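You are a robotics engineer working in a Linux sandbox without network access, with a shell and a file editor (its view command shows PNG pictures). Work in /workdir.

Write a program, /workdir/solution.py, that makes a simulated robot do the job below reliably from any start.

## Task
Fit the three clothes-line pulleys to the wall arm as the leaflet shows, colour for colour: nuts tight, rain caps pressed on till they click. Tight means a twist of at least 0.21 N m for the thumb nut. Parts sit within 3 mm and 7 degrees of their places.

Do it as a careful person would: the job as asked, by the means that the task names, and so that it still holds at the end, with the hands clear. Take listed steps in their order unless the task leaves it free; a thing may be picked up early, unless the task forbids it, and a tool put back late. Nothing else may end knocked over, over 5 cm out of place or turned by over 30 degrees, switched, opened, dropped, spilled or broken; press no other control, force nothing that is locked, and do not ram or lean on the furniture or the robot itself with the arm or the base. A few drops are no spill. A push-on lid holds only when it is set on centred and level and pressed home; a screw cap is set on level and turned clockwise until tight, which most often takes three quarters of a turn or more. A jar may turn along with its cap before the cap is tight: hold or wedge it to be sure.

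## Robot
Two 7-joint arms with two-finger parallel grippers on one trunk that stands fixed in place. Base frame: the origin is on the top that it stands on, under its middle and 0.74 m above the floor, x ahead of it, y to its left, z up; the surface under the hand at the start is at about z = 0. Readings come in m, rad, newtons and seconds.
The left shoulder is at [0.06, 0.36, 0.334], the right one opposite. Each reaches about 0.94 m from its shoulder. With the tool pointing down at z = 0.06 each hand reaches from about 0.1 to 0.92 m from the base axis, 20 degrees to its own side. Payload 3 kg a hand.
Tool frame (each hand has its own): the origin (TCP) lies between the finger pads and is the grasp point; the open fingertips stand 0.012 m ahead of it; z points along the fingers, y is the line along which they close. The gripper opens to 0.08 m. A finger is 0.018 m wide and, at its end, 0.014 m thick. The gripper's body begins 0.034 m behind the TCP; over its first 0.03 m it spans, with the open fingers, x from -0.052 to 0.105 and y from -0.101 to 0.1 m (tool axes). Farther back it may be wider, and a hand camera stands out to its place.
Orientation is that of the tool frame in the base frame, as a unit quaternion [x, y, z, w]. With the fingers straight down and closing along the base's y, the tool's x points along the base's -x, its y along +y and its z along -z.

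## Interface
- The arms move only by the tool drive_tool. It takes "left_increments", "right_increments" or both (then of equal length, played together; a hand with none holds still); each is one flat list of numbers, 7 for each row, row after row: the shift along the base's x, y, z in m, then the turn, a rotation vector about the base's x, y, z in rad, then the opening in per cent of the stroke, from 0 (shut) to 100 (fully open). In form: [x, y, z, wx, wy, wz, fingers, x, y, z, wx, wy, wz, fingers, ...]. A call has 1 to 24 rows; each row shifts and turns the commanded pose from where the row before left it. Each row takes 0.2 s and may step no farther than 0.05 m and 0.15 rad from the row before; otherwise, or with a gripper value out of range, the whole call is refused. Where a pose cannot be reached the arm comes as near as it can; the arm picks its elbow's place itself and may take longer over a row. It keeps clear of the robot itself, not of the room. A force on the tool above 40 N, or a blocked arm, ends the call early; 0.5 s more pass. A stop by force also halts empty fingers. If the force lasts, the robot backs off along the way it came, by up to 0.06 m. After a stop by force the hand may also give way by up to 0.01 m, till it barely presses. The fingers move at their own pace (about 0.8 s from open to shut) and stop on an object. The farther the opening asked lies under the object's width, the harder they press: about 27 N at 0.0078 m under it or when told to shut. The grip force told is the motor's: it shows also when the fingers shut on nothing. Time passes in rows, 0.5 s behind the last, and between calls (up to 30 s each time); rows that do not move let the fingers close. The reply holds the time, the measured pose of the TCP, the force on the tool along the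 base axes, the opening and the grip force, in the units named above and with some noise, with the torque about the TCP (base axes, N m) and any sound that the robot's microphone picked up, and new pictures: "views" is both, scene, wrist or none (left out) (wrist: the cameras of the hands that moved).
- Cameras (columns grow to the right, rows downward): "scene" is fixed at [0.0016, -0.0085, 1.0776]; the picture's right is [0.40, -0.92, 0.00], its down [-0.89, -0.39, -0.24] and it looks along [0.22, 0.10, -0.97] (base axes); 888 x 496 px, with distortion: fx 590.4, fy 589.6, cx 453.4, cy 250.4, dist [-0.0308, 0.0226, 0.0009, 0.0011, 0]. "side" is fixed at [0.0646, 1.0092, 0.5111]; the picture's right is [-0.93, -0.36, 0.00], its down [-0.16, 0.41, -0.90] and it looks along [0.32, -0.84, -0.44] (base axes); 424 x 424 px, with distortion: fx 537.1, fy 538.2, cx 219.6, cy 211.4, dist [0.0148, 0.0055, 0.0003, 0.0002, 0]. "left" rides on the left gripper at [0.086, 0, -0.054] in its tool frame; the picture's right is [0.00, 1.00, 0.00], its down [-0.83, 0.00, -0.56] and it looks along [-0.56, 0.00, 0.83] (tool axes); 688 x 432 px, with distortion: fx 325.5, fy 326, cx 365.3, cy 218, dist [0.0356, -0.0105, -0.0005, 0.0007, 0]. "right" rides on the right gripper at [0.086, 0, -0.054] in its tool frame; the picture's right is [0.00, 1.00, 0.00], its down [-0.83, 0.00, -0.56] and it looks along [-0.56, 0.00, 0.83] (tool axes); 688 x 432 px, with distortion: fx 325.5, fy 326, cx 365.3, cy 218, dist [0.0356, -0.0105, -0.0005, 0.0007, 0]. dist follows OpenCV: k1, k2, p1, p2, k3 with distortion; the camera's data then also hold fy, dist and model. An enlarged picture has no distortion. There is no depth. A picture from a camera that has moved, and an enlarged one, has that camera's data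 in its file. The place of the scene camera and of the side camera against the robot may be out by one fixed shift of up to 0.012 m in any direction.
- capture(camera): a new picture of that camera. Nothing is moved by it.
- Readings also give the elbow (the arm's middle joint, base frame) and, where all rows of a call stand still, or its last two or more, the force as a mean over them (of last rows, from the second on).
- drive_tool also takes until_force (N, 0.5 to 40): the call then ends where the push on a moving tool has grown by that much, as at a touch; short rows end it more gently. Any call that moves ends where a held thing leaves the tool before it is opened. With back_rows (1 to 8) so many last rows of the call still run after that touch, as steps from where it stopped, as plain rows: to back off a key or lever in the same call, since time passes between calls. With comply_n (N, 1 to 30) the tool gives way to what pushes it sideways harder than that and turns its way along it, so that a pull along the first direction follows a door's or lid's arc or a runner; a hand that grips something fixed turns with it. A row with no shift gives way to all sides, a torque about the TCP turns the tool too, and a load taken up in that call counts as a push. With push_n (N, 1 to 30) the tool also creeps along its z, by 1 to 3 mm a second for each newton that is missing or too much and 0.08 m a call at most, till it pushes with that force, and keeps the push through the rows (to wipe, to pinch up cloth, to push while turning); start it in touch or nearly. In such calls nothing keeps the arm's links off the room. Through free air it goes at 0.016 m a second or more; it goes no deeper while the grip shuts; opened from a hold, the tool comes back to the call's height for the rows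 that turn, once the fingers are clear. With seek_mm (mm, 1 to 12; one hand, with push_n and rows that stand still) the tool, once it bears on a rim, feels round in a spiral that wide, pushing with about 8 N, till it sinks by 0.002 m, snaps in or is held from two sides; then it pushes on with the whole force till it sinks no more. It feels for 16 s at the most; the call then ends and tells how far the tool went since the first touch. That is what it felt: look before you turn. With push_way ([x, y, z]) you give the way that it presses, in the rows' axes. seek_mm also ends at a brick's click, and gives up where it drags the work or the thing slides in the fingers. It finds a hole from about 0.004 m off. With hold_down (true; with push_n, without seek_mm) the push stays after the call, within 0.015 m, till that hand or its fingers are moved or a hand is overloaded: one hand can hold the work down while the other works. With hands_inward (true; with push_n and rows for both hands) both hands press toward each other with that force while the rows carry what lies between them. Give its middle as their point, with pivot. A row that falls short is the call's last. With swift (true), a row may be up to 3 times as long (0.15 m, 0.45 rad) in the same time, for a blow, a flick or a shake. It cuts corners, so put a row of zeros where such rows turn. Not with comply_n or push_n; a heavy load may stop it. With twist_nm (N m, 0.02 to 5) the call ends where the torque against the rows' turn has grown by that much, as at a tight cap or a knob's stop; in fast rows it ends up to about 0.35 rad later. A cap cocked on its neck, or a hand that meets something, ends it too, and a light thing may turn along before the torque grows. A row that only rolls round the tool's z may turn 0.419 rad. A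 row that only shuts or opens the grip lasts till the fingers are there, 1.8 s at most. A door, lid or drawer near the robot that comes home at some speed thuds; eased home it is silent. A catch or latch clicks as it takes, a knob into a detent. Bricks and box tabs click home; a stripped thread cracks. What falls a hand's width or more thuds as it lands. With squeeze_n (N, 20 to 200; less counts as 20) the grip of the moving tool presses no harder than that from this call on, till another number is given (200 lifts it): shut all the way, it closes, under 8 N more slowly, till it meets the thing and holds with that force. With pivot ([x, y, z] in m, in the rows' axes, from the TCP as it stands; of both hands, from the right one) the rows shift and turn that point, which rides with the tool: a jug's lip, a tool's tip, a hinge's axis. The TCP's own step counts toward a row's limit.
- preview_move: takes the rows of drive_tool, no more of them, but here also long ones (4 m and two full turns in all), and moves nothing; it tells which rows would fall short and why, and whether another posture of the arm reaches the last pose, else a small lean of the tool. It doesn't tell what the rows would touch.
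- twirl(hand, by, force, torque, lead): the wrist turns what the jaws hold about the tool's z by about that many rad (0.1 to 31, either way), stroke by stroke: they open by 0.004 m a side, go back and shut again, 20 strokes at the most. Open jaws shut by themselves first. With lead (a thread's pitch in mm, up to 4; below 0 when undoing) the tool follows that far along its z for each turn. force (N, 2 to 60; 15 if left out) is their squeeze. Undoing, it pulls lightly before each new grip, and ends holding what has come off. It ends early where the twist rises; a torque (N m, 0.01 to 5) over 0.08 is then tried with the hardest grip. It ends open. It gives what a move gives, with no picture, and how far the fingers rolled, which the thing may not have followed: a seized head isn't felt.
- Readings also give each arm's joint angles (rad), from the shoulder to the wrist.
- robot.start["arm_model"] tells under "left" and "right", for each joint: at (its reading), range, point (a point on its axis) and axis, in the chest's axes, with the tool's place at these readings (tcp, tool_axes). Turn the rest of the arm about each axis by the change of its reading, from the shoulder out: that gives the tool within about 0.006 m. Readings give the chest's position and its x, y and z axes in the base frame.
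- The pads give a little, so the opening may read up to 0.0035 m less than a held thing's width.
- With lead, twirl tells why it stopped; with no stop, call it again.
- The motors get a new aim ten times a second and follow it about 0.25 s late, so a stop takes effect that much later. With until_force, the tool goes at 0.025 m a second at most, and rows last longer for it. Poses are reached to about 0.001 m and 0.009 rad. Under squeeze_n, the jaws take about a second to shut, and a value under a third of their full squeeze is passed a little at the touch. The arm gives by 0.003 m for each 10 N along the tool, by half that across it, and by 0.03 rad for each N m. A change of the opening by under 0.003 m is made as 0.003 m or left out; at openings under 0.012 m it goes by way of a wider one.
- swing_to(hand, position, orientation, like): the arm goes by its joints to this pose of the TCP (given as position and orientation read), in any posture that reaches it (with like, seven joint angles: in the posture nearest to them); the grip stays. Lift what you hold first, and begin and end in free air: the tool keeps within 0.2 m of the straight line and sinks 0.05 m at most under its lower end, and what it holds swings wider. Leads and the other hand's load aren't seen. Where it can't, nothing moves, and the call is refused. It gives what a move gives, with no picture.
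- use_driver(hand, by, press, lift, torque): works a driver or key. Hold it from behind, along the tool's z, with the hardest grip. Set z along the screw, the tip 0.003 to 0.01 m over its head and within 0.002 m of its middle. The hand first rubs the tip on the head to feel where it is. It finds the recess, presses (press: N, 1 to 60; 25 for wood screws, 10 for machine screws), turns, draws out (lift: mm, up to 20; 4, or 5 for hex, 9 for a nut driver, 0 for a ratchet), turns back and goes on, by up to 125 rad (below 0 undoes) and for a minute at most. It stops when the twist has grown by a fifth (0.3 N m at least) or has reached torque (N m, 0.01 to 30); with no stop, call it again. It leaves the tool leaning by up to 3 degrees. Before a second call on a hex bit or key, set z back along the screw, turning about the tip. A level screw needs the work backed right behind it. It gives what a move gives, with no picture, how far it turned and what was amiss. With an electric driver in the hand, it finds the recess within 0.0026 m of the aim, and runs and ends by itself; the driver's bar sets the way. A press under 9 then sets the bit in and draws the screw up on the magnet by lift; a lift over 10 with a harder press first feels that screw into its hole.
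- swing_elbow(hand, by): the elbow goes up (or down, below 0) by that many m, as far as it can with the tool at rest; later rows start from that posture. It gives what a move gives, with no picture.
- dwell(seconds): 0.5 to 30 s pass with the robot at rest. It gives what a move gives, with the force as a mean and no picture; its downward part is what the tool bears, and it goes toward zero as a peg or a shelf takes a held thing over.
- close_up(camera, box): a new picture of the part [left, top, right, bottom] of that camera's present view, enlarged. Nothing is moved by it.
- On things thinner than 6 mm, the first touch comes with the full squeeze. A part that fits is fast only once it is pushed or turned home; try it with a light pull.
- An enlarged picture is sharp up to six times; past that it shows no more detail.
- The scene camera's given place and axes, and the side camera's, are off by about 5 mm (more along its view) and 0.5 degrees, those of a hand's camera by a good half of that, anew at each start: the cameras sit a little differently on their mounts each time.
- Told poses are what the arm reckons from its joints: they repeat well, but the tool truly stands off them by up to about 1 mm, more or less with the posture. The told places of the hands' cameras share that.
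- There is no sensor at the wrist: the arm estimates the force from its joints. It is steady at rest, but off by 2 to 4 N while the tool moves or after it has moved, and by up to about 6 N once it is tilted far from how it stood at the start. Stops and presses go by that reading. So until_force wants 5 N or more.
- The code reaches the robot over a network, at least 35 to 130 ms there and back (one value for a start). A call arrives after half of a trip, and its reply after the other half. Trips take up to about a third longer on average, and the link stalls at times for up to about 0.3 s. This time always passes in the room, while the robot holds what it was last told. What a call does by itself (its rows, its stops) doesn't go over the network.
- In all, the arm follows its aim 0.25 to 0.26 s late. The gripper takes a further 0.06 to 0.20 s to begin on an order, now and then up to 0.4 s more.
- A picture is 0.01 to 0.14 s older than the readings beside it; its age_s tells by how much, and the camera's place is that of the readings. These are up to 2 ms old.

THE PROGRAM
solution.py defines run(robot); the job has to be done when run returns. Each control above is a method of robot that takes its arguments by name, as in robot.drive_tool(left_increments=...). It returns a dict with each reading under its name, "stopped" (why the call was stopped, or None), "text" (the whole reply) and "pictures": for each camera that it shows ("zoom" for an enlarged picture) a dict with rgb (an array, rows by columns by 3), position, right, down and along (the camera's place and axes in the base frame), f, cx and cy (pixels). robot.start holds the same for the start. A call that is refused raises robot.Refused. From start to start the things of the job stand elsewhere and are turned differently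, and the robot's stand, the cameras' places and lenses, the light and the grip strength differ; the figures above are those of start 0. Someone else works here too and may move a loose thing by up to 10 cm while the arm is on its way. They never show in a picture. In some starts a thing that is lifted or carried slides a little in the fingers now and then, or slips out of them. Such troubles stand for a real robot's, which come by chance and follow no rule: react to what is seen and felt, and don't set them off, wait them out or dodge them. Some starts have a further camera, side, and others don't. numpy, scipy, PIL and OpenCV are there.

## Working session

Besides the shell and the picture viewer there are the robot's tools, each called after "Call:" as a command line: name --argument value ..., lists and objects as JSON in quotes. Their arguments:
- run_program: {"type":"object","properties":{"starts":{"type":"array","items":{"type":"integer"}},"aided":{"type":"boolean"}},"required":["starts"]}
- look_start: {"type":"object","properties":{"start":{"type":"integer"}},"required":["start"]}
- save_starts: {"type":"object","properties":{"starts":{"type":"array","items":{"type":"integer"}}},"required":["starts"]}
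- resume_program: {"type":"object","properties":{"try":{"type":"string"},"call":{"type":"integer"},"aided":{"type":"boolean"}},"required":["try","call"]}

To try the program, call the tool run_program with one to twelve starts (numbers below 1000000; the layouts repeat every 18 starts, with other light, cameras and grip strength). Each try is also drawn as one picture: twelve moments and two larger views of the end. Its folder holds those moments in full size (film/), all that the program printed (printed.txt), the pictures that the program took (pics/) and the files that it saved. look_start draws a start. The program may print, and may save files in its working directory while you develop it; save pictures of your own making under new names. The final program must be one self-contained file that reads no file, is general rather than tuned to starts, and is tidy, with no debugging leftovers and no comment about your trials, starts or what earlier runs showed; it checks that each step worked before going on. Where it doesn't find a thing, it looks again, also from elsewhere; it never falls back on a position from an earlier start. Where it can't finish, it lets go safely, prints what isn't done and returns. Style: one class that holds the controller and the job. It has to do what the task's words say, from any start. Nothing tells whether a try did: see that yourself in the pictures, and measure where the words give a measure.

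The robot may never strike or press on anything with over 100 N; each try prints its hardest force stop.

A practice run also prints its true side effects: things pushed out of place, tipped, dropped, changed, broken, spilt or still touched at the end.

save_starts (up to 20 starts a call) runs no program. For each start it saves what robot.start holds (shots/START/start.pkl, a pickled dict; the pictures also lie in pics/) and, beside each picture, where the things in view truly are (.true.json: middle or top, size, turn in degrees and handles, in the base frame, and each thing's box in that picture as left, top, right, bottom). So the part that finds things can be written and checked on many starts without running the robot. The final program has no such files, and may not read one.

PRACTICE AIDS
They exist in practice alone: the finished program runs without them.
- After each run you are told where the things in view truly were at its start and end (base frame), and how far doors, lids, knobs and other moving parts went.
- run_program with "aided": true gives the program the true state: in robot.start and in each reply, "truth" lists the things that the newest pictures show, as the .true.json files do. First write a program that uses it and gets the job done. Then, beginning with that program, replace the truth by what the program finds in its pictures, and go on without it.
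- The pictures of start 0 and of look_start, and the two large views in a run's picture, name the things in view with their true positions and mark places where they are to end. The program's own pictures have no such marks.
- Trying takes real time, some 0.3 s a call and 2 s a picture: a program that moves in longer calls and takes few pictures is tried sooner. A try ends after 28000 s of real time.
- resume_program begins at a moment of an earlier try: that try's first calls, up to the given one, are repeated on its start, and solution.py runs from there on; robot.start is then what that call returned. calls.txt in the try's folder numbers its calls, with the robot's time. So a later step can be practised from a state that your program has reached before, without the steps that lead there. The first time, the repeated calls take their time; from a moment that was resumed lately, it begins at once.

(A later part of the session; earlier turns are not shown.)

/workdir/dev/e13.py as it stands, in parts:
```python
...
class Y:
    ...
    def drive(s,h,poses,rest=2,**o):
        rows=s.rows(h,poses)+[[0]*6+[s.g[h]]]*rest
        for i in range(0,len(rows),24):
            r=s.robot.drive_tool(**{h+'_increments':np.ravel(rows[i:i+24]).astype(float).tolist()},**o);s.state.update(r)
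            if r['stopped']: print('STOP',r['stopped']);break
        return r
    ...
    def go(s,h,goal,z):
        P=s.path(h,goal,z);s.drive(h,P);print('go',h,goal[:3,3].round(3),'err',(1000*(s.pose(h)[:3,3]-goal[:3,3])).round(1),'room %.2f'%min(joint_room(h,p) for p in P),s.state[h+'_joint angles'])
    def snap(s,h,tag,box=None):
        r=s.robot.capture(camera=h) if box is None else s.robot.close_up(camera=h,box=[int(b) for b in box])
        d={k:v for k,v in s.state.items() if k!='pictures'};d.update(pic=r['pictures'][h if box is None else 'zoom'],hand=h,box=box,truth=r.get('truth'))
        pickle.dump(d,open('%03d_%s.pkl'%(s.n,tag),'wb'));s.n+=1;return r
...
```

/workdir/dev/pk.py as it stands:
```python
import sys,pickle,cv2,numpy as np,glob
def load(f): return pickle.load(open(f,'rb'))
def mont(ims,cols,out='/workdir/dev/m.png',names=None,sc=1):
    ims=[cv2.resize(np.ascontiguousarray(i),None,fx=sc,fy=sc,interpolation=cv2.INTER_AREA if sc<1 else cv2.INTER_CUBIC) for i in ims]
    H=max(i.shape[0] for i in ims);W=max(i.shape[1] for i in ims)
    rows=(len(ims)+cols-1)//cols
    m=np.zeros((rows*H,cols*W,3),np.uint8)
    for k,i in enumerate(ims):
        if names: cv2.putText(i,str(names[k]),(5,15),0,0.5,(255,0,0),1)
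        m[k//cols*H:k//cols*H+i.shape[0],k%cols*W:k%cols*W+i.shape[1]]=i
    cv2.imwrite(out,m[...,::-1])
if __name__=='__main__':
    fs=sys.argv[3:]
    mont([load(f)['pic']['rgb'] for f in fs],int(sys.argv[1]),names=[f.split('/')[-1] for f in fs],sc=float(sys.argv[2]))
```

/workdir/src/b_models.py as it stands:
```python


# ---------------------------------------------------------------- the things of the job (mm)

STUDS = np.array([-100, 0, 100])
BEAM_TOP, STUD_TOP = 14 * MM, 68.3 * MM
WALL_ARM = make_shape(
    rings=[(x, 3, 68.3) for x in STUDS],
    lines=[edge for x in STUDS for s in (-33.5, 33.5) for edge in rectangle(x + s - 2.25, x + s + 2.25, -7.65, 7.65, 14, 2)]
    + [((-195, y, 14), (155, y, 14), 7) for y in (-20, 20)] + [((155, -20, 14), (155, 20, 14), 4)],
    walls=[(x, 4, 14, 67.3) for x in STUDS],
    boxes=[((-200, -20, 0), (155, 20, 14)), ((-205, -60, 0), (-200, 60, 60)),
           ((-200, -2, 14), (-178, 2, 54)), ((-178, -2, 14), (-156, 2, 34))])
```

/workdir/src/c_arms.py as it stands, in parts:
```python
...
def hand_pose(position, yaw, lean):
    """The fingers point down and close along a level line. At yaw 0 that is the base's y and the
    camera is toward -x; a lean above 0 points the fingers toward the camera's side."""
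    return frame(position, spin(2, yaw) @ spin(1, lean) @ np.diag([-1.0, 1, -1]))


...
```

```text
truly, at the start (base frame, m): wall arm middle [0.342, 0.06, 0.034], turned -89.0 degrees; axle bush middle [0.231, 0.328, 0.016], turned -89.0 degrees; green pulley middle [0.413, 0.419, 0.013], turned -89.0 degrees; line guard middle [0.226, -0.219, 0.02], turned 2.0 degrees; axle bush middle [0.323, 0.33, 0.016], turned -89.0 degrees; red pulley middle [0.229, 0.415, 0.013], turned -89.0 degrees; line guard middle [0.325, -0.215, 0.02], turned 2.0 degrees; axle bush middle [0.415, 0.333, 0.016], turned -89.0 degrees; blue pulley middle [0.321, 0.417, 0.013], turned -89.0 degrees; line guard middle [0.424, -0.211, 0.02], turned 2.0 degrees; thumb nut middle [0.235, -0.278, 0.011], turned -88.0 degrees; rain cap middle [0.238, -0.332, 0.013], turned -88.0 degrees; thumb nut middle [0.327, -0.275, 0.011], turned -88.0 degrees; rain cap middle [0.33, -0.329, 0.013], turned -88.0 degrees; thumb nut middle [0.419, -0.271, 0.011], turned -88.0 degrees; rain cap middle [0.421, -0.325, 0.013], turned -88.0 degrees
truly, at the end (base frame, m): wall arm middle [0.342, 0.06, 0.034], turned -89.0 degrees; axle bush middle [0.231, 0.328, 0.016], turned -89.0 degrees; green pulley middle [0.413, 0.419, 0.013], turned -89.0 degrees; line guard middle [0.226, -0.219, 0.02], turned 2.0 degrees; axle bush middle [0.323, 0.33, 0.016], turned -89.0 degrees; red pulley middle [0.229, 0.415, 0.013], turned -89.0 degrees; line guard middle [0.325, -0.215, 0.02], turned 2.0 degrees; axle bush middle [0.415, 0.333, 0.016], turned -89.0 degrees; blue pulley middle [0.321, 0.417, 0.013], turned -89.0 degrees; line guard middle [0.424, -0.211, 0.02], turned 2.0 degrees; thumb nut middle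 [0.235, -0.278, 0.011], turned -88.0 degrees; rain cap middle [0.238, -0.332, 0.013], turned -88.0 degrees; thumb nut middle [0.327, -0.275, 0.011], turned -88.0 degrees; rain cap middle [0.33, -0.329, 0.013], turned -88.0 degrees; thumb nut middle [0.419, -0.271, 0.011], turned -88.0 degrees; rain cap middle [0.421, -0.325, 0.013], turned -88.0 degrees
left [0.5988 0.0195 0.3438] [ 0.0866  0.0002 -0.0539]
right [ 0.3809 -0.4606  0.3243] [ 0.0864  0.0006 -0.054 ]
go right [ 0.36 -0.17  0.3 ] err [-0.4  0.5 -0.1] room 0.38 [-0.028, -0.229, 0.44, 2.354, 0.3, 1.562, 0.283]
go right [ 0.4  -0.5   0.33] err [ 0.1 -0.2  0. ] room 0.62 [-0.417, -0.382, 0.028, 2.436, 0.0, 1.353, -0.044]
go left [0.45 0.17 0.32] err [-0.6  0.5  0.4] room 0.55 [0.429, -0.37, 0.033, 2.512, -0.031, 0.927, 0.476]
go left [0.36 0.33 0.3 ] err [ 0.4  0.6 -0.1] room 0.55 [0.3, -0.339, -0.218, 2.473, -0.005, 1.585, 0.119]
go left [0.342 0.035 0.12 ] err [ 0.4 -0.3  0.1] room 0.46 [0.623, 0.119, 0.202, 2.545, 0.187, 0.607, 0.684]
PV 0.3 0 14 [0.07 0.2 ] {'stopped': None, 'text': 'every row is in reach', 'every row is in reach': '', 'pictures': {}}
PV 0.25 0 15 [-0.07  0.1 ] {'stopped': None, 'text': "left hand would fall short: row 13, 14, 15 (row 13: the arm would meet the robot's body; short by 0.023 m and 0.017 rad; another posture of the arm reaches the last pose)", 'left hand would fall short': "row 13, 14, 15 (row 13: the arm would meet the robot's body; short by 0.023 m and 0.017 rad; another posture of the arm reaches the last pose)", 'pictures': {}}
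PV 0.2 30 15 [0.07 0.15] {'stopped': None, 'text': 'every row is in reach', 'every row is in reach': '', 'pictures': {}}
PV 0.15 45 16 [0.09 0.17] {'stopped': None, 'text': 'every row is in reach', 'every row is in reach': '', 'pictures': {}}
PV 0.13 50 16 [0.08 0.17] {'stopped': None, 'text': 'every row is in reach', 'every row is in reach': '', 'pictures': {}}
PV 0.11 50 17 [0.02 0.12] {'stopped': None, 'text': "left hand would fall short: row 15, 16, 17 (row 15: the arm would meet the robot's body; short by 0.003 m and 0.0 rad; no clear posture reaches the last pose from here; it does with the tool turned by [-0.14, 0.175, 0.14] rad about the base axes)", 'left hand would fall short': "row 15, 16, 17 (row 15: the arm would meet the robot's body; short by 0.003 m and 0.0 rad; no clear posture reaches the last pose from here; it does with the tool turned by [-0.14, 0.175, 0.14] rad about the base axes)", 'pictures': {}}
go left [0.4  0.55 0.33] err [-0.6  0.  -0.6] room 0.54 [0.079, -0.37, -0.529, 2.374, -0.195, 1.361, 0.026]
go right [0.342 0.035 0.12 ] err [ 0.3 -0.3  0.3] room 0.45 [0.264, 0.288, 0.637, 2.375, -0.058, 0.642, 0.929]
[(None, 29.7), (20, 0.1), (30, 24.0), (40, 34.3), (60, 34.2), (80, 34.4), (200, 34.0)]

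start 23: the program ran to its end; ended at 48 s after 36 calls; force stops 0; side effects: none; picture: runs/013_start23/film.png
truly, at the start (base frame, m): wall arm middle [0.286, 0.189, 0.034], turned -90.0 degrees; axle bush middle [0.207, 0.429, 0.016], turned -89.0 degrees; green pulley middle [0.39, 0.519, 0.013], turned -89.0 degrees; line guard middle [0.187, -0.077, 0.02], turned -11.0 degrees; axle bush middle [0.299, 0.431, 0.016], turned -89.0 degrees; red pulley middle [0.206, 0.516, 0.013], turned -89.0 degrees; line guard middle [0.284, -0.096, 0.02], turned -11.0 degrees; axle bush middle [0.391, 0.432, 0.016], turned -89.0 degrees; blue pulley middle [0.298, 0.518, 0.013], turned -89.0 degrees; line guard middle [0.382, -0.116, 0.02], turned -11.0 degrees; thumb nut middle [0.182, -0.137, 0.011], turned -101.0 degrees; rain cap middle [0.172, -0.19, 0.013], turned -101.0 degrees; thumb nut middle [0.272, -0.155, 0.011], turned -101.0 degrees; rain cap middle [0.262, -0.208, 0.013], turned -101.0 degrees; thumb nut middle [0.363, -0.173, 0.011], turned -101.0 degrees; rain cap middle [0.352, -0.226, 0.013], turned -101.0 degrees
truly, at the end (base frame, m): wall arm middle [0.286, 0.189, 0.034], turned -90.0 degrees; axle bush middle [0.207, 0.429, 0.016], turned -89.0 degrees; green pulley middle [0.39, 0.519, 0.013], turned -89.0 degrees; line guard middle [0.187, -0.077, 0.02], turned -11.0 degrees; axle bush middle [0.299, 0.431, 0.016], turned -89.0 degrees; red pulley middle [0.206, 0.516, 0.013], turned -89.0 degrees; line guard middle [0.284, -0.096, 0.02], turned -11.0 degrees; axle bush middle [0.391, 0.432, 0.016], turned -89.0 degrees; blue pulley middle [0.298, 0.518, 0.013], turned -89.0 degrees; line guard middle [0.382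, -0.116, 0.02], turned -11.0 degrees; thumb nut middle [0.182, -0.137, 0.011], turned -101.0 degrees; rain cap middle [0.172, -0.19, 0.013], turned -101.0 degrees; thumb nut middle [0.272, -0.155, 0.011], turned -101.0 degrees; rain cap middle [0.262, -0.208, 0.013], turned -101.0 degrees; thumb nut middle [0.363, -0.173, 0.011], turned -101.0 degrees; rain cap middle [0.352, -0.226, 0.013], turned -101.0 degrees
left [0.6509 0.2346 0.2498] [ 0.0856 -0.0003 -0.0539]
right [ 0.5279 -0.2854  0.3132] [ 0.0863 -0.0005 -0.054 ]
go right [ 0.36 -0.17  0.3 ] err [-0.4  0.2  0.1] room 0.71 [0.22, -0.209, 0.201, 2.358, 0.265, 1.55, 0.326]
go right [ 0.4  -0.5   0.33] err [ 0.9 -0.3  0.4] room 0.62 [-0.164, -0.391, -0.202, 2.435, -0.079, 1.354, 0.024]
go left [0.45 0.17 0.32] err [ 0.  -0.1  0.1] room 0.55 [0.253, -0.379, 0.204, 2.513, 0.052, 0.922, 0.415]
go left [0.36 0.33 0.3 ] err [-0.1  0.2  0.4] room 0.56 [0.127, -0.332, -0.052, 2.475, 0.028, 1.587, 0.075]
go left [0.286 0.164 0.12 ] err [-0.4 -0.2 -0.6] room 0.14 [0.419, -0.206, 0.309, 2.943, 0.335, 0.557, 0.419]
go left [0.4  0.55 0.33] err [0.4 0.2 0.2] room 0.14 [-0.11, -0.335, -0.353, 2.37, -0.138, 1.356, -0.033]
go right [0.286 0.164 0.12 ] err [-1.   0.1 -0.7] room 0.45 [0.721, 0.45, 0.417, 2.091, -0.033, 0.712, 1.141]
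[(None, 17.3), (20, 0.1), (30, 18.4), (40, 18.0), (60, 18.0), (80, 18.3), (200, 18.2)]

start 25: the program ran to its end; ended at 47 s after 36 calls; force stops 0; side effects: none; picture: runs/013_start25/film.png
truly, at the start (base frame, m): wall arm middle [0.285, 0.17, 0.034], turned -90.0 degrees; axle bush middle [0.197, 0.426, 0.016], turned -89.0 degrees; green pulley middle [0.379, 0.515, 0.013], turned -89.0 degrees; line guard middle [0.186, -0.096, 0.02], turned -1.0 degrees; axle bush middle [0.289, 0.427, 0.016], turned -89.0 degrees; red pulley middle [0.195, 0.513, 0.013], turned -89.0 degrees; line guard middle [0.285, -0.098, 0.02], turned -1.0 degrees; axle bush middle [0.381, 0.428, 0.016], turned -89.0 degrees; blue pulley middle [0.287, 0.514, 0.013], turned -89.0 degrees; line guard middle [0.384, -0.1, 0.02], turned -1.0 degrees; thumb nut middle [0.192, -0.156, 0.011], turned -91.0 degrees; rain cap middle [0.191, -0.21, 0.013], turned -91.0 degrees; thumb nut middle [0.284, -0.158, 0.011], turned -91.0 degrees; rain cap middle [0.283, -0.212, 0.013], turned -91.0 degrees; thumb nut middle [0.376, -0.16, 0.011], turned -91.0 degrees; rain cap middle [0.375, -0.214, 0.013], turned -91.0 degrees
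truly, at the end (base frame, m): wall arm middle [0.285, 0.17, 0.034], turned -90.0 degrees; axle bush middle [0.197, 0.426, 0.016], turned -89.0 degrees; green pulley middle [0.379, 0.515, 0.013], turned -89.0 degrees; line guard middle [0.186, -0.096, 0.02], turned -1.0 degrees; axle bush middle [0.289, 0.427, 0.016], turned -89.0 degrees; red pulley middle [0.195, 0.513, 0.013], turned -89.0 degrees; line guard middle [0.285, -0.098, 0.02], turned -1.0 degrees; axle bush middle [0.381, 0.428, 0.016], turned -89.0 degrees; blue pulley middle [0.287, 0.514, 0.013], turned -89.0 degrees; line guard middle [0.384, -0.1, 0.02], turned -1.0 degrees; thumb nut middle [0.192, -0.156, 0.011], turned -91.0 degrees; rain cap middle [0.191, -0.21, 0.013], turned -91.0 degrees; thumb nut middle [0.284, -0.158, 0.011], turned -91.0 degrees; rain cap middle [0.283, -0.212, 0.013], turned -91.0 degrees; thumb nut middle [0.376, -0.16, 0.011], turned -91.0 degrees; rain cap middle [0.375, -0.214, 0.013], turned -91.0 degrees
left [0.5448 0.1286 0.3189] [ 0.0869 -0.0002 -0.0538]
right [ 0.5456 -0.3874  0.3115] [ 0.0861  0.0004 -0.0541]
go right [ 0.36 -0.17  0.3 ] err [-0.5  0.2  0.6] room 0.71 [0.182, -0.213, 0.237, 2.356, 0.271, 1.553, 0.316]
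go right [ 0.4  -0.5   0.33] err [ 0.4 -0.7 -0.7] room 0.62 [-0.199, -0.389, -0.173, 2.438, -0.07, 1.349, 0.026]
go left [0.45 0.17 0.32] err [-0.5 -0.4  0.2] room 0.55 [0.333, -0.375, 0.129, 2.517, 0.009, 0.916, 0.449]
go left [0.36 0.33 0.3 ] err [0.4 0.2 0.3] room 0.55 [0.206, -0.33, -0.127, 2.471, 0.014, 1.588, 0.096]
go left [0.285 0.145 0.12 ] err [-0.4  0.2 -0.2] room 0.18 [0.506, -0.173, 0.257, 2.913, 0.326, 0.548, 0.468]
go left [0.4  0.55 0.33] err [ 0.  -0.3 -0.5] room 0.17 [0.01, -0.358, -0.461, 2.375, -0.18, 1.356, 0.005]
go right [0.285 0.145 0.12 ] err [-0.4 -0.3 -0.3] room 0.45 [0.67, 0.412, 0.45, 2.155, -0.031, 0.691, 1.122]
[(None, 17.8), (20, 0.0), (30, 18.4), (40, 18.9), (60, 18.6), (80, 18.9), (200, 18.8)]

start 27: the program ran to its end; ended at 46 s after 36 calls; force stops 0; side effects: none; picture: runs/013_start27/film.png
truly, at the start (base frame, m): wall arm middle [0.335, 0.17, 0.034], turned -90.0 degrees; axle bush middle [0.245, 0.413, 0.016], turned -85.0 degrees; green pulley middle [0.421, 0.515, 0.013], turned -85.0 degrees; line guard middle [0.231, -0.114, 0.02], turned 5.0 degrees; axle bush middle [0.337, 0.421, 0.016], turned -85.0 degrees; red pulley middle [0.238, 0.5, 0.013], turned -85.0 degrees; line guard middle [0.33, -0.105, 0.02], turned 5.0 degrees; axle bush middle [0.429, 0.429, 0.016], turned -85.0 degrees; blue pulley middle [0.33, 0.508, 0.013], turned -85.0 degrees; line guard middle [0.429, -0.097, 0.02], turned 5.0 degrees; thumb nut middle [0.243, -0.173, 0.011], turned -85.0 degrees; rain cap middle [0.248, -0.227, 0.013], turned -85.0 degrees; thumb nut middle [0.335, -0.165, 0.011], turned -85.0 degrees; rain cap middle [0.34, -0.219, 0.013], turned -85.0 degrees; thumb nut middle [0.427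, -0.157, 0.011], turned -85.0 degrees; rain cap middle [0.431, -0.211, 0.013], turned -85.0 degrees
truly, at the end (base frame, m): wall arm middle [0.335, 0.17, 0.034], turned -90.0 degrees; axle bush middle [0.245, 0.413, 0.016], turned -85.0 degrees; green pulley middle [0.421, 0.515, 0.013], turned -85.0 degrees; line guard middle [0.231, -0.114, 0.02], turned 5.0 degrees; axle bush middle [0.337, 0.421, 0.016], turned -85.0 degrees; red pulley middle [0.238, 0.5, 0.013], turned -85.0 degrees; line guard middle [0.33, -0.105, 0.02], turned 5.0 degrees; axle bush middle [0.429, 0.429, 0.016], turned -85.0 degrees; blue pulley middle [0.33, 0.508, 0.013], turned -85.0 degrees; line guard middle [0.429, -0.097, 0.02], turned 5.0 degrees; thumb nut middle [0.243, -0.173, 0.011], turned -85.0 degrees; rain cap middle [0.248, -0.227, 0.013], turned -85.0 degrees; thumb nut middle [0.335, -0.165, 0.011], turned -85.0 degrees; rain cap middle [0.34, -0.219, 0.013], turned -85.0 degrees; thumb nut middle [0.427, -0.157, 0.011], turned -85.0 degrees; rain cap middle [0.431, -0.211, 0.013], turned -85.0 degrees
left [0.5198 0.1165 0.3171] [ 0.0866  0.     -0.0537]
right [ 0.5187 -0.2383  0.3024] [ 0.086   0.0004 -0.0543]
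go right [ 0.36 -0.17  0.3 ] err [-0.2 -0.5  0.4] room 0.71 [0.267, -0.209, 0.157, 2.358, 0.257, 1.55, 0.326]
go right [ 0.4  -0.5   0.33] err [ 0.4 -0.1 -0.4] room 0.62 [-0.126, -0.393, -0.239, 2.436, -0.089, 1.354, 0.047]
go left [0.45 0.17 0.32] err [-0.5 -0.3  0.4] room 0.55 [0.34, -0.375, 0.122, 2.517, 0.005, 0.918, 0.452]
go left [0.36 0.33 0.3 ] err [ 0.   0.8 -0.2] room 0.55 [0.213, -0.328, -0.138, 2.471, 0.016, 1.59, 0.094]
go left [0.335 0.145 0.12 ] err [-0.2 -0.8 -0.3] room 0.30 [0.454, -0.066, 0.197, 2.787, 0.211, 0.572, 0.463]
go left [0.4  0.55 0.33] err [0.1 0.2 0. ] room 0.30 [-0.028, -0.349, -0.428, 2.374, -0.164, 1.356, -0.014]
go right [0.335 0.145 0.12 ] err [-0.7  0.4  0.3] room 0.45 [0.691, 0.454, 0.358, 2.061, -0.007, 0.74, 1.033]
[(None, 32.7), (20, 32.9), (30, 24.5), (40, 32.6), (60, 32.7), (80, 32.9), (200, 32.3)]

start 29: the program ran to its end; ended at 50 s after 36 calls; force stops 0; side effects: none; picture: runs/013_start29/film.png
truly, at the start (base frame, m): wall arm middle [0.285, 0.17, 0.034], turned -90.0 degrees; axle bush middle [0.211, 0.417, 0.016], turned -90.0 degrees; green pulley middle [0.395, 0.503, 0.013], turned -90.0 degrees; line guard middle [0.158, -0.115, 0.02], turned 0.0 degrees; axle bush middle [0.303, 0.417, 0.016], turned -90.0 degrees; red pulley middle [0.211, 0.504, 0.013], turned -90.0 degrees; line guard middle [0.258, -0.116, 0.02], turned 0.0 degrees; axle bush middle [0.395, 0.416, 0.016], turned -90.0 degrees; blue pulley middle [0.303, 0.504, 0.013], turned -90.0 degrees; line guard middle [0.357, -0.117, 0.02], turned 0.0 degrees; thumb nut middle [0.165, -0.175, 0.011], turned -90.0 degrees; rain cap middle [0.165, -0.229, 0.013], turned -90.0 degrees; thumb nut middle [0.257, -0.176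, 0.011], turned -90.0 degrees; rain cap middle [0.257, -0.23, 0.013], turned -90.0 degrees; thumb nut middle [0.349, -0.177, 0.011], turned -90.0 degrees; rain cap middle [0.349, -0.231, 0.013], turned -90.0 degrees
truly, at the end (base frame, m): wall arm middle [0.285, 0.17, 0.034], turned -90.0 degrees; axle bush middle [0.211, 0.417, 0.016], turned -90.0 degrees; green pulley middle [0.395, 0.503, 0.013], turned -90.0 degrees; line guard middle [0.158, -0.115, 0.02], turned 0.0 degrees; axle bush middle [0.303, 0.417, 0.016], turned -90.0 degrees; red pulley middle [0.211, 0.504, 0.013], turned -90.0 degrees; line guard middle [0.258, -0.116, 0.02], turned 0.0 degrees; axle bush middle [0.395, 0.416, 0.016], turned -90.0 degrees; blue pulley middle [0.303, 0.504, 0.013], turned -90.0 degrees; line guard middle [0.357, -0.117, 0.02], turned 0.0 degrees; thumb nut middle [0.165, -0.175, 0.011], turned -90.0 degrees; rain cap middle [0.165, -0.229, 0.013], turned -90.0 degrees; thumb nut middle [0.257, -0.176, 0.011], turned -90.0 degrees; rain cap middle [0.257, -0.23, 0.013], turned -90.0 degrees; thumb nut middle [0.349, -0.177, 0.011], turned -90.0 degrees; rain cap middle [0.349, -0.231, 0.013], turned -90.0 degrees
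left [0.5525 0.0891 0.3422] [ 0.0861  0.0004 -0.054 ]
right [ 0.5131 -0.3939  0.2582] [ 0.086  -0.0001 -0.0541]
go right [ 0.36 -0.17  0.3 ] err [-0.3 -0.3 -0.2] room 0.62 [0.134, -0.216, 0.283, 2.358, 0.278, 1.552, 0.307]
go right [ 0.4  -0.5   0.33] err [-0.1 -0.2  0.1] room 0.62 [-0.237, -0.387, -0.136, 2.436, -0.054, 1.353, 0.01]
go left [0.45 0.17 0.32] err [-0.3  0.   0. ] room 0.55 [0.38, -0.374, 0.084, 2.517, -0.014, 0.916, 0.466]
go left [0.36 0.33 0.3 ] err [0.4 0.3 0.6] room 0.56 [0.253, -0.33, -0.171, 2.468, 0.003, 1.592, 0.11]
go left [0.285 0.145 0.12 ] err [-0.2 -0.1 -0.4] room 0.18 [0.578, -0.169, 0.18, 2.913, 0.293, 0.541, 0.494]
go left [0.4  0.55 0.33] err [0.  0.2 0.1] room 0.17 [0.059, -0.367, -0.51, 2.374, -0.19, 1.361, 0.009]
go right [0.285 0.145 0.12 ] err [-0.2 -0.  -0.3] room 0.45 [0.641, 0.421, 0.478, 2.154, -0.052, 0.695, 1.131]
[(None, 33.9), (20, 0.0), (30, 0.0), (40, 34.2), (60, 33.5), (80, 33.7), (200, 34.2)]

start 31: the program ran to its end; ended at 47 s after 42 calls; force stops 0; side effects: none; picture: runs/013_start31/film.png
truly, at the start (base frame, m): wall arm middle [0.289, 0.106, 0.034], turned -91.0 degrees; axle bush middle [0.193, 0.352, 0.016], turned -83.0 degrees; green pulley middle [0.365, 0.461, 0.013], turned -83.0 degrees; line guard middle [0.192, -0.136, 0.02], turned -3.0 degrees; axle bush middle [0.284, 0.363, 0.016], turned -83.0 degrees; red pulley middle [0.182, 0.439, 0.013], turned -83.0 degrees; line guard middle [0.291, -0.141, 0.02], turned -3.0 degrees; axle bush middle [0.375, 0.375, 0.016], turned -83.0 degrees; blue pulley middle [0.273, 0.45, 0.013], turned -83.0 degrees; line guard middle [0.39, -0.146, 0.02], turned -3.0 degrees; thumb nut middle [0.196, -0.196, 0.011], turned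 -93.0 degrees; rain cap middle [0.194, -0.25, 0.013], turned -93.0 degrees; thumb nut middle [0.288, -0.201, 0.011], turned -93.0 degrees; rain cap middle [0.286, -0.255, 0.013], turned -93.0 degrees; thumb nut middle [0.38, -0.205, 0.011], turned -93.0 degrees; rain cap middle [0.377, -0.259, 0.013], turned -93.0 degrees
truly, at the end (base frame, m): wall arm middle [0.289, 0.106, 0.034], turned -91.0 degrees; axle bush middle [0.193, 0.352, 0.016], turned -83.0 degrees; green pulley middle [0.365, 0.461, 0.013], turned -83.0 degrees; line guard middle [0.192, -0.136, 0.02], turned -3.0 degrees; axle bush middle [0.284, 0.363, 0.016], turned -83.0 degrees; red pulley middle [0.182, 0.439, 0.013], turned -83.0 degrees; line guard middle [0.291, -0.141, 0.02], turned -3.0 degrees; axle bush middle [0.375, 0.375, 0.016], turned -83.0 degrees; blue pulley middle [0.273, 0.45, 0.013], turned -83.0 degrees; line guard middle [0.39, -0.146, 0.02], turned -3.0 degrees; thumb nut middle [0.196, -0.196, 0.011], turned -93.0 degrees; rain cap middle [0.194, -0.25, 0.013], turned -93.0 degrees; thumb nut middle [0.288, -0.201, 0.011], turned -93.0 degrees; rain cap middle [0.286, -0.255, 0.013], turned -93.0 degrees; thumb nut middle [0.38, -0.205, 0.011], turned -93.0 degrees; rain cap middle [0.377, -0.259, 0.013], turned -93.0 degrees
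left [0.5358 0.0835 0.3152] [ 0.0859 -0.0002 -0.0538]
right [ 0.4368 -0.369   0.277 ] [ 0.0861 -0.0001 -0.0541]
go right [ 0.36 -0.17  0.3 ] err [ 0.3 -0.1 -0.2] room 0.43 [0.113, -0.213, 0.304, 2.354, 0.278, 1.555, 0.309]
go right [ 0.4  -0.5   0.33] err [0.  0.  0.3] room 0.62 [-0.257, -0.387, -0.119, 2.436, -0.049, 1.353, 0.005]
go left [0.45 0.17 0.32] err [ 0.2  0.2 -0.5] room 0.55 [0.394, -0.372, 0.068, 2.517, -0.017, 0.915, 0.468]
go left [0.36 0.33 0.3 ] err [-0.2 -0.2  0.1] room 0.55 [0.267, -0.332, -0.183, 2.471, 0.002, 1.59, 0.113]
go left [0.289 0.081 0.12 ] err [-0.2 -0.1  0.3] room 0.32 [0.646, -0.047, 0.22, 2.768, 0.281, 0.553, 0.595]
PV 0.3 0 13 [0.07 0.2 ] {'stopped': None, 'text': 'every row is in reach', 'every row is in reach': '', 'pictures': {}}
PV 0.25 0 13 [-0.07  0.1 ] {'stopped': None, 'text': "left hand would fall short: row 10, 11, 12, 13 (row 10: the arm would meet the robot's body; short by 0.004 m and 0.0 rad; another posture of the arm reaches the last pose)", 'left hand would fall short': "row 10, 11, 12, 13 (row 10: the arm would meet the robot's body; short by 0.004 m and 0.0 rad; another posture of the arm reaches the last pose)", 'pictures': {}}
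PV 0.2 30 13 [0.07 0.15] {'stopped': None, 'text': 'every row is in reach', 'every row is in reach': '', 'pictures': {}}
PV 0.15 45 14 [0.09 0.17] {'stopped': None, 'text': 'every row is in reach', 'every row is in reach': '', 'pictures': {}}
PV 0.13 50 14 [0.08 0.17] {'stopped': None, 'text': 'every row is in reach', 'every row is in reach': '', 'pictures': {}}
PV 0.11 50 14 [0.02 0.12] {'stopped': None, 'text': "left hand would fall short: row 14 (row 14: the arm would meet the robot's body; short by 0.023 m and 0.0 rad; no clear posture reaches the last pose from here; it does with the tool turned by [-0.14, 0.175, 0.14] rad about the base axes)", 'left hand would fall short': "row 14 (row 14: the arm would meet the robot's body; short by 0.023 m and 0.0 rad; no clear posture reaches the last pose from here; it does with the tool turned by [-0.14, 0.175, 0.14] rad about the base axes)", 'pictures': {}}
go left [0.4  0.55 0.33] err [-0.3  0.1 -0.3] room 0.32 [0.049, -0.363, -0.497, 2.374, -0.192, 1.361, 0.023]
go right [0.289 0.081 0.12 ] err [-0.3  0.1 -0.3] room 0.45 [0.525, 0.29, 0.524, 2.353, 0.01, 0.623, 1.044]
[(None, 29.1), (20, 33.3), (30, 14.8), (40, 33.4), (60, 33.2), (80, 33.4), (200, 33.1)]

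start 32: the program ran to its end; ended at 47 s after 42 calls; force stops 0; side effects: none; picture: runs/013_start32/film.png
truly, at the start (base frame, m): wall arm middle [0.285, 0.12, 0.034], turned -90.0 degrees; axle bush middle [0.191, 0.376, 0.016], turned -88.0 degrees; green pulley middle [0.372, 0.468, 0.013], turned -88.0 degrees; line guard middle [0.169, -0.152, 0.02], turned 7.0 degrees; axle bush middle [0.283, 0.378, 0.016], turned -88.0 degrees; red pulley middle [0.188, 0.463, 0.013], turned -88.0 degrees; line guard middle [0.268, -0.14, 0.02], turned 7.0 degrees; axle bush middle [0.375, 0.381, 0.016], turned -88.0 degrees; blue pulley middle [0.28, 0.465, 0.013], turned -88.0 degrees; line guard middle [0.366, -0.128, 0.02], turned 7.0 degrees; thumb nut middle [0.184, -0.211, 0.011], turned -83.0 degrees; rain cap middle [0.19, -0.265, 0.013], turned -83.0 degrees; thumb nut middle [0.275, -0.2, 0.011], turned -83.0 degrees; rain cap middle [0.281, -0.253, 0.013], turned -83.0 degrees; thumb nut middle [0.366, -0.189, 0.011], turned -83.0 degrees; rain cap middle [0.373, -0.242, 0.013], turned -83.0 degrees
truly, at the end (base frame, m): wall arm middle [0.285, 0.12, 0.034], turned -90.0 degrees; axle bush middle [0.191, 0.376, 0.016], turned -88.0 degrees; green pulley middle [0.372, 0.468, 0.013], turned -88.0 degrees; line guard middle [0.169, -0.152, 0.02], turned 7.0 degrees; axle bush middle [0.283, 0.378, 0.016], turned -88.0 degrees; red pulley middle [0.188, 0.463, 0.013], turned -88.0 degrees; line guard middle [0.268, -0.14, 0.02], turned 7.0 degrees; axle bush middle [0.375, 0.381, 0.016], turned -88.0 degrees; blue pulley middle [0.28, 0.465, 0.013], turned -88.0 degrees; line guard middle [0.366, -0.128, 0.02], turned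 7.0 degrees; thumb nut middle [0.184, -0.211, 0.011], turned -83.0 degrees; rain cap middle [0.19, -0.265, 0.013], turned -83.0 degrees; thumb nut middle [0.275, -0.2, 0.011], turned -83.0 degrees; rain cap middle [0.281, -0.253, 0.013], turned -83.0 degrees; thumb nut middle [0.366, -0.189, 0.011], turned -83.0 degrees; rain cap middle [0.373, -0.242, 0.013], turned -83.0 degrees
left [0.5544 0.0795 0.2819] [ 0.0867 -0.0007 -0.0534]
right [ 0.4556 -0.3816  0.2849] [ 0.0867 -0.     -0.0539]
go right [ 0.36 -0.17  0.3 ] err [-0.4 -0.1  0.4] room 0.49 [0.103, -0.216, 0.314, 2.356, 0.279, 1.557, 0.307]
go right [ 0.4  -0.5   0.33] err [ 0.1  0.1 -0.3] room 0.62 [-0.265, -0.386, -0.112, 2.436, -0.044, 1.354, -0.002]
go left [0.45 0.17 0.32] err [ 0.  -0.3 -0.3] room 0.55 [0.393, -0.372, 0.07, 2.517, -0.012, 0.916, 0.464]
go left [0.36 0.33 0.3 ] err [-0.4  0.4 -0.1] room 0.55 [0.262, -0.335, -0.18, 2.475, 0.0, 1.588, 0.112]
go left [0.285 0.095 0.12 ] err [ 0.  -0.5 -0.2] room 0.28 [0.625, -0.077, 0.227, 2.805, 0.29, 0.55, 0.597]
PV 0.3 0 12 [0.07 0.2 ] {'stopped': None, 'text': 'every row is in reach', 'every row is in reach': '', 'pictures': {}}
PV 0.25 0 12 [-0.07  0.1 ] {'stopped': None, 'text': "left hand would fall short: row 10, 11, 12 (row 10: the arm would meet the robot's body; short by 0.031 m and 0.017 rad; another posture of the arm reaches the last pose)", 'left hand would fall short': "row 10, 11, 12 (row 10: the arm would meet the robot's body; short by 0.031 m and 0.017 rad; another posture of the arm reaches the last pose)", 'pictures': {}}
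PV 0.2 30 13 [0.07 0.15] {'stopped': None, 'text': 'every row is in reach', 'every row is in reach': '', 'pictures': {}}
PV 0.15 45 13 [0.09 0.17] {'stopped': None, 'text': 'every row is in reach', 'every row is in reach': '', 'pictures': {}}
PV 0.13 50 14 [0.08 0.17] {'stopped': None, 'text': 'every row is in reach', 'every row is in reach': '', 'pictures': {}}
PV 0.11 50 14 [0.02 0.12] {'stopped': None, 'text': "left hand would fall short: row 13, 14 (row 13: the arm would meet the robot's body; short by 0.02 m and 0.0 rad; no clear posture reaches the last pose from here; it does with the tool turned by [-0.14, 0.175, 0.14] rad about the base axes)", 'left hand would fall short': "row 13, 14 (row 13: the arm would meet the robot's body; short by 0.02 m and 0.0 rad; no clear posture reaches the last pose from here; it does with the tool turned by [-0.14, 0.175, 0.14] rad about the base axes)", 'pictures': {}}
go left [0.4  0.55 0.33] err [-0.1  0.3  0.1] room 0.29 [0.061, -0.367, -0.513, 2.372, -0.188, 1.361, 0.005]
go right [0.285 0.095 0.12 ] err [-0.4 -0.3  0.1] room 0.45 [0.543, 0.316, 0.525, 2.318, -0.01, 0.634, 1.07]
[(None, 23.1), (20, 20.3), (30, 19.1), (40, 26.6), (60, 26.5), (80, 26.7), (200, 26.7)]

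start 34: the program ran to its end; ended at 46 s after 36 calls; force stops 0; side effects: none; picture: runs/013_start34/film.png
truly, at the start (base frame, m): wall arm middle [0.335, 0.17, 0.034], turned -90.0 degrees; axle bush middle [0.253, 0.42, 0.016], turned -88.0 degrees; green pulley middle [0.435, 0.512, 0.013], turned -88.0 degrees; line guard middle [0.233, -0.082, 0.02], turned 3.0 degrees; axle bush middle [0.345, 0.423, 0.016], turned -88.0 degrees; red pulley middle [0.251, 0.507, 0.013], turned -88.0 degrees; line guard middle [0.333, -0.077, 0.02], turned 3.0 degrees; axle bush middle [0.437, 0.425, 0.016], turned -88.0 degrees; blue pulley middle [0.343, 0.51, 0.013], turned -88.0 degrees; line guard middle [0.432, -0.073, 0.02], turned 3.0 degrees; thumb nut middle [0.244, -0.141, 0.011], turned -87.0 degrees; rain cap middle [0.246, -0.195, 0.013], turned -87.0 degrees; thumb nut middle [0.335, -0.137, 0.011], turned -87.0 degrees; rain cap middle [0.338, -0.191, 0.013], turned -87.0 degrees; thumb nut middle [0.427, -0.133, 0.011], turned -87.0 degrees; rain cap middle [0.43, -0.187, 0.013], turned -87.0 degrees
truly, at the end (base frame, m): wall arm middle [0.335, 0.17, 0.034], turned -90.0 degrees; axle bush middle [0.253, 0.42, 0.016], turned -88.0 degrees; green pulley middle [0.435, 0.512, 0.013], turned -88.0 degrees; line guard middle [0.233, -0.082, 0.02], turned 3.0 degrees; axle bush middle [0.345, 0.423, 0.016], turned -88.0 degrees; red pulley middle [0.251, 0.507, 0.013], turned -88.0 degrees; line guard middle [0.333, -0.077, 0.02], turned 3.0 degrees; axle bush middle [0.437, 0.425, 0.016], turned -88.0 degrees; blue pulley middle [0.343, 0.51, 0.013], turned -88.0 degrees; line guard middle [0.432, -0.073, 0.02],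 turned 3.0 degrees; thumb nut middle [0.244, -0.141, 0.011], turned -87.0 degrees; rain cap middle [0.246, -0.195, 0.013], turned -87.0 degrees; thumb nut middle [0.335, -0.137, 0.011], turned -87.0 degrees; rain cap middle [0.338, -0.191, 0.013], turned -87.0 degrees; thumb nut middle [0.427, -0.133, 0.011], turned -87.0 degrees; rain cap middle [0.43, -0.187, 0.013], turned -87.0 degrees
left [0.5368 0.2163 0.2905] [ 0.0867 -0.0002 -0.0538]
right [ 0.533  -0.3001  0.3404] [ 0.0863  0.0003 -0.0538]
go right [ 0.36 -0.17  0.3 ] err [-0.2  0.1  0.6] room 0.71 [0.201, -0.213, 0.22, 2.36, 0.269, 1.548, 0.319]
go right [ 0.4  -0.5   0.33] err [ 0.2 -0.2 -1. ] room 0.62 [-0.182, -0.387, -0.185, 2.436, -0.077, 1.353, 0.033]
go left [0.45 0.17 0.32] err [-0.2 -0.2  0. ] room 0.55 [0.271, -0.379, 0.187, 2.515, 0.044, 0.918, 0.426]
go left [0.36 0.33 0.3 ] err [0.2 0.4 0.2] room 0.56 [0.147, -0.326, -0.07, 2.47, 0.021, 1.59, 0.073]
go left [0.335 0.145 0.12 ] err [-0.5 -0.3  0.4] room 0.30 [0.389, -0.072, 0.264, 2.789, 0.225, 0.576, 0.452]
go left [0.4  0.55 0.33] err [ 0.1 -0.2 -0.9] room 0.30 [-0.08, -0.346, -0.382, 2.381, -0.147, 1.346, -0.021]
go right [0.335 0.145 0.12 ] err [-0.4 -0.3  0.8] room 0.45 [0.658, 0.457, 0.393, 2.061, -0.035, 0.745, 1.044]
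[(None, 16.6), (20, 17.4), (30, 17.4), (40, 18.1), (60, 17.5), (80, 17.4), (200, 17.7)]

start 35: the program ran to its end; ended at 46 s after 42 calls; force stops 0; side effects: none; picture: runs/013_start35/film.png
truly, at the start (base frame, m): wall arm middle [0.347, 0.163, 0.034], turned -99.0 degrees; axle bush middle [0.181, 0.423, 0.016], turned -88.0 degrees; green pulley middle [0.361, 0.517, 0.013], turned -88.0 degrees; line guard middle [0.194, -0.107, 0.02], turned 0.0 degrees; axle bush middle [0.273, 0.427, 0.016], turned -88.0 degrees; red pulley middle [0.178, 0.51, 0.013], turned -88.0 degrees; line guard middle [0.293, -0.107, 0.02], turned 0.0 degrees; axle bush middle [0.365, 0.431, 0.016], turned -88.0 degrees; blue pulley middle [0.269, 0.514, 0.013], turned -88.0 degrees; line guard middle [0.392, -0.107, 0.02], turned 0.0 degrees; thumb nut middle [0.201, -0.167, 0.011], turned -90.0 degrees; rain cap middle [0.201, -0.221, 0.013], turned -90.0 degrees; thumb nut middle [0.293, -0.167, 0.011], turned -90.0 degrees; rain cap middle [0.293, -0.221, 0.013], turned -90.0 degrees; thumb nut middle [0.385, -0.167, 0.011], turned -90.0 degrees; rain cap middle [0.385, -0.221, 0.013], turned -90.0 degrees
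truly, at the end (base frame, m): wall arm middle [0.347, 0.163, 0.034], turned -99.0 degrees; axle bush middle [0.181, 0.423, 0.016], turned -88.0 degrees; green pulley middle [0.361, 0.517, 0.013], turned -88.0 degrees; line guard middle [0.194, -0.107, 0.02], turned 0.0 degrees; axle bush middle [0.273, 0.427, 0.016], turned -88.0 degrees; red pulley middle [0.178, 0.51, 0.013], turned -88.0 degrees; line guard middle [0.293, -0.107, 0.02], turned 0.0 degrees; axle bush middle [0.365, 0.431, 0.016], turned -88.0 degrees; blue pulley middle [0.269, 0.514, 0.013], turned -88.0 degrees; line guard middle [0.392, -0.107, 0.02], turned 0.0 degrees; thumb nut middle [0.201, -0.167, 0.011], turned -90.0 degrees; rain cap middle [0.201, -0.221, 0.013], turned -90.0 degrees; thumb nut middle [0.293, -0.167, 0.011], turned -90.0 degrees; rain cap middle [0.293, -0.221, 0.013], turned -90.0 degrees; thumb nut middle [0.385, -0.167, 0.011], turned -90.0 degrees; rain cap middle [0.385, -0.221, 0.013], turned -90.0 degrees
left [0.5481 0.1161 0.2906] [ 0.0869  0.0001 -0.0539]
right [ 0.5219 -0.2637  0.2583] [ 0.0863  0.0004 -0.0537]
go right [ 0.36 -0.17  0.3 ] err [ 0.2  0.5 -0.3] room 0.68 [0.239, -0.208, 0.185, 2.356, 0.26, 1.546, 0.328]
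go right [ 0.4  -0.5   0.33] err [-0.3 -0.3  0.1] room 0.62 [-0.15, -0.396, -0.218, 2.438, -0.08, 1.353, 0.035]
go left [0.45 0.17 0.32] err [-0.3 -0.1  0.6] room 0.55 [0.349, -0.372, 0.113, 2.512, 0.003, 0.925, 0.452]
go left [0.36 0.33 0.3 ] err [-0.1  0.   0.2] room 0.55 [0.222, -0.335, -0.143, 2.475, 0.012, 1.585, 0.103]
go left [0.343 0.138 0.12 ] err [ 0.2 -0.3 -0.8] room 0.33 [0.471, -0.035, 0.178, 2.749, 0.159, 0.592, 0.353]
PV 0.3 0 11 [0.07 0.2 ] {'stopped': None, 'text': 'every row is in reach', 'every row is in reach': '', 'pictures': {}}
PV 0.25 0 11 [-0.07  0.1 ] {'stopped': None, 'text': "left hand would fall short: row 9, 10, 11 (row 9: the arm would meet the robot's body; short by 0.025 m and 0.035 rad; another posture of the arm reaches the last pose)", 'left hand would fall short': "row 9, 10, 11 (row 9: the arm would meet the robot's body; short by 0.025 m and 0.035 rad; another posture of the arm reaches the last pose)", 'pictures': {}}
PV 0.2 30 11 [0.07 0.15] {'stopped': None, 'text': 'every row is in reach', 'every row is in reach': '', 'pictures': {}}
PV 0.15 45 12 [0.09 0.17] {'stopped': None, 'text': 'every row is in reach', 'every row is in reach': '', 'pictures': {}}
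PV 0.13 50 12 [0.08 0.17] {'stopped': None, 'text': 'every row is in reach', 'every row is in reach': '', 'pictures': {}}
PV 0.11 50 13 [0.02 0.12] {'stopped': None, 'text': "left hand would fall short: row 12, 13 (row 12: the arm would meet the robot's body; short by 0.004 m and 0.0 rad; no clear posture reaches the last pose from here; it does with the tool turned by [-0.14, 0.175, 0.14] rad about the base axes)", 'left hand would fall short': "row 12, 13 (row 12: the arm would meet the robot's body; short by 0.004 m and 0.0 rad; no clear posture reaches the last pose from here; it does with the tool turned by [-0.14, 0.175, 0.14] rad about the base axes)", 'pictures': {}}
go left [0.4  0.55 0.33] err [-0.2  0.3 -0.1] room 0.34 [0.007, -0.356, -0.463, 2.374, -0.175, 1.36, 0.003]
go right [0.343 0.138 0.12 ] err [-0.4  0.2  0.5] room 0.44 [0.665, 0.443, 0.363, 2.084, 0.005, 0.712, 1.159]
[(None, 24.8), (20, 6.6), (30, 0.1), (40, 26.5), (60, 27.4), (80, 27.1), (200, 26.8)]
```

```bash
cd /workdir; ls runs; grep -h -e STOP -e '^\[(' runs/0{13,14,15,16,17,18,19,20,21,22,23,24}_*/printed.txt | cut -c1-200; grep -l PV runs/*/printed.txt | head -1 | xargs cut -c1-900
```

```text
002_start0
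003_start3
004_start3
005_start3
006_start3
007_start3
008_start3
009_start3
010_start3
011_start3
012_start0
013_start18
013_start19
013_start20
013_start22
013_start23
013_start25
013_start27
013_start29
013_start31
013_start32
013_start34
013_start35
[(None, 34.1), (20, 33.8), (30, 26.3), (40, 34.4), (60, 33.4), (80, 34.1), (200, 34.1)]
[(None, 25.3), (20, 3.4), (30, 25.1), (40, 25.1), (60, 24.9), (80, 25.6), (200, 25.5)]
[(None, 30.9), (20, 31.1), (30, 27.2), (40, 31.5), (60, 31.0), (80, 30.7), (200, 30.9)]
[(None, 29.7), (20, 0.1), (30, 24.0), (40, 34.3), (60, 34.2), (80, 34.4), (200, 34.0)]
[(None, 17.3), (20, 0.1), (30, 18.4), (40, 18.0), (60, 18.0), (80, 18.3), (200, 18.2)]
[(None, 17.8), (20, 0.0), (30, 18.4), (40, 18.9), (60, 18.6), (80, 18.9), (200, 18.8)]
[(None, 32.7), (20, 32.9), (30, 24.5), (40, 32.6), (60, 32.7), (80, 32.9), (200, 32.3)]
[(None, 33.9), (20, 0.0), (30, 0.0), (40, 34.2), (60, 33.5), (80, 33.7), (200, 34.2)]
[(None, 29.1), (20, 33.3), (30, 14.8), (40, 33.4), (60, 33.2), (80, 33.4), (200, 33.1)]
[(None, 23.1), (20, 20.3), (30, 19.1), (40, 26.6), (60, 26.5), (80, 26.7), (200, 26.7)]
[(None, 16.6), (20, 17.4), (30, 17.4), (40, 18.1), (60, 17.5), (80, 17.4), (200, 17.7)]
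[(None, 24.8), (20, 6.6), (30, 0.1), (40, 26.5), (60, 27.4), (80, 27.1), (200, 26.8)]
left [0.5808 0.1932 0.3296] [ 0.0857  0.     -0.0538]
right [ 0.4577 -0.2723  0.339 ] [ 0.0861 -0.0002 -0.0541]
go right [ 0.36 -0.17  0.3 ] err [-0.1  0.4  0.4] room 0.57 [0.194, -0.211, 0.225, 2.356, 0.269, 1.552, 0.319]
go right [ 0.4  -0.5   0.33] err [-0.5 -0.2  0. ] room 0.62 [-0.187, -0.393, -0.183, 2.438, -0.072, 1.353, 0.023]
go left [0.45 0.17 0.32] err [-0.4 -0.4 -0.1] room 0.55 [0.297, -0.375, 0.164, 2.513, 0.028, 0.922, 0.438]
go left [0.36 0.33 0.3 ] err [0.3 0.9 0.3] room 0.55 [0.171, -0.33, -0.096, 2.471, 0.019, 1.588, 0.084]
go left [0.346 0.16  0.12 ] err [-0.2 -0.   0.1] room 0.30 [0.386, -0.07, 0.211, 2.793, 0.215, 0.567, 0.456]
PV 0.3 0 10 [0.07 0.2 ] {'stopped': None, 'text': 'every row is in reach', 'every row is in reach': '', 'pictures': {}}
PV 0.25 0 10 [-0.07  0.1 ] {'stopped': None, 'text': "left hand would fall short: row 8, 9, 10 (row 8: the arm would meet the robot's body; short by 0.023 m and 0.017 rad; another posture of the arm reaches the last pose)", 'left hand would fall short': "row 8, 9, 10 (row 8: the arm would meet the robot's body; short by 0.023 m and 0.017 rad; another posture of the arm reaches the last pose)", 'pictures': {}}
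PV 0.2 30 11 [0.07 0.15] {'stopped': None, 'text': 'every row is in reach', 'every row is in reach': '', 'pictures': {}}
PV 0.15 45 11 [0.09 0.17] {'stopped': None, 'text': 'every row is in reach', 'every row is in reach': '', 'pictures': {}}
PV 0.13 50 12 [0.08 0.17] {'stopped': None, 'text': 'every row is in reach', 'every row is in reach': '', 'pictures': {}}
PV 0.11 50 12 [0.02 0.12] {'stopped': None, 'text': "left hand would fall short: row 12 (row 12: the arm would meet the robot's body; short by 0.021 m and 0.0 rad; no clear posture reaches the last pose from here; it does with the tool turned by [-0.14, 0.175, 0.14] rad about the base axes)", 'left hand would fall short': "row 12 (row 12: the arm would meet the robot's body; short by 0.021 m and 0.0 rad; no clear posture reaches the last pose from here; it does with the tool turned by [-0.14, 0.175, 0.14] rad about the base axes)", 'pictures': {}}
go left [0.4  0.55 0.33] err [ 0.6 -0.6 -0.6] room 0.30 [-0.068, -0.342, -0.391, 2.374, -0.15, 1.354, -0.023]
go right [0.346 0.16  0.12 ] err [ 0.5 -0.6 -0.5] room 0.45 [0.672, 0.51, 0.38, 1.977, -0.059, 0.787, 1.016]
[(None, 34.1), (20, 33.8), (30, 26.3), (40, 34.4), (60, 33.4), (80, 34.1), (200, 34.1)]grep: runs/014_*/printed.txt: No such file or directory
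grep: runs/015_*/printed.txt: No such file or directory
grep: runs/016_*/printed.txt: No such file or directory
grep: runs/017_*/printed.txt: No such file or directory
grep: runs/018_*/printed.txt: No such file or directory
grep: runs/019_*/printed.txt: No such file or directory
grep: runs/020_*/printed.txt: No such file or directory
grep: runs/021_*/printed.txt: No such file or directory
grep: runs/022_*/printed.txt: No such file or directory
grep: runs/023_*/printed.txt: No such file or directory
grep: runs/024_*/printed.txt: No such file or directory
```

```bash
cd /workdir; sed -n '1,/^def run/p' dev/e13.py | sed '$d' | sed "s/;print('go',.*$//" > dev/y.py; cat > dev/e14.py <<'EOF'
def run(robot):
    y=Y(robot);D=np.radians
    h='right';y.go(h,hand_pose((.36,-.17,.30),0,D(34)),.34);r=y.snap(h,'R')
    for name,z in(('thumb nut',.018),('rain cap',.018)):
        t=max((t for t in r['truth'] if t['name']==name),key=lambda t:t['centre'][0])
        y.g[h]=55;y.go(h,hand_pose((*t['centre'][:2],z),D(90+t['yaw']+90),0),.12);o=[]
        for q in (None,20,30,40,60,200):
            y.g[h]=55;y.drive(h,[],2);y.g[h]=0;a=y.drive(h,[],1,**({'squeeze_n':q} if q else {}));b=y.drive(h,[],4);o.append((q,a[h+'_gripper_force'],b[h+'_gripper_force'],b[h+'_finger_gap']))
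        print(name,o);y.g[h]=55;y.drive(h,[],2)
    y.go(h,hand_pose((.36,-.17,.30),0,D(34)),.34)
EOF
cat src/a_core.py src/b_models.py src/c_arms.py dev/y.py dev/e14.py > solution.py; cd dev; python3 pk.py 4 0.58 ../runs/013_start*/*_Rz.pkl ../runs/013_start*/*_Lz.pkl
```

```text
(no output)
```

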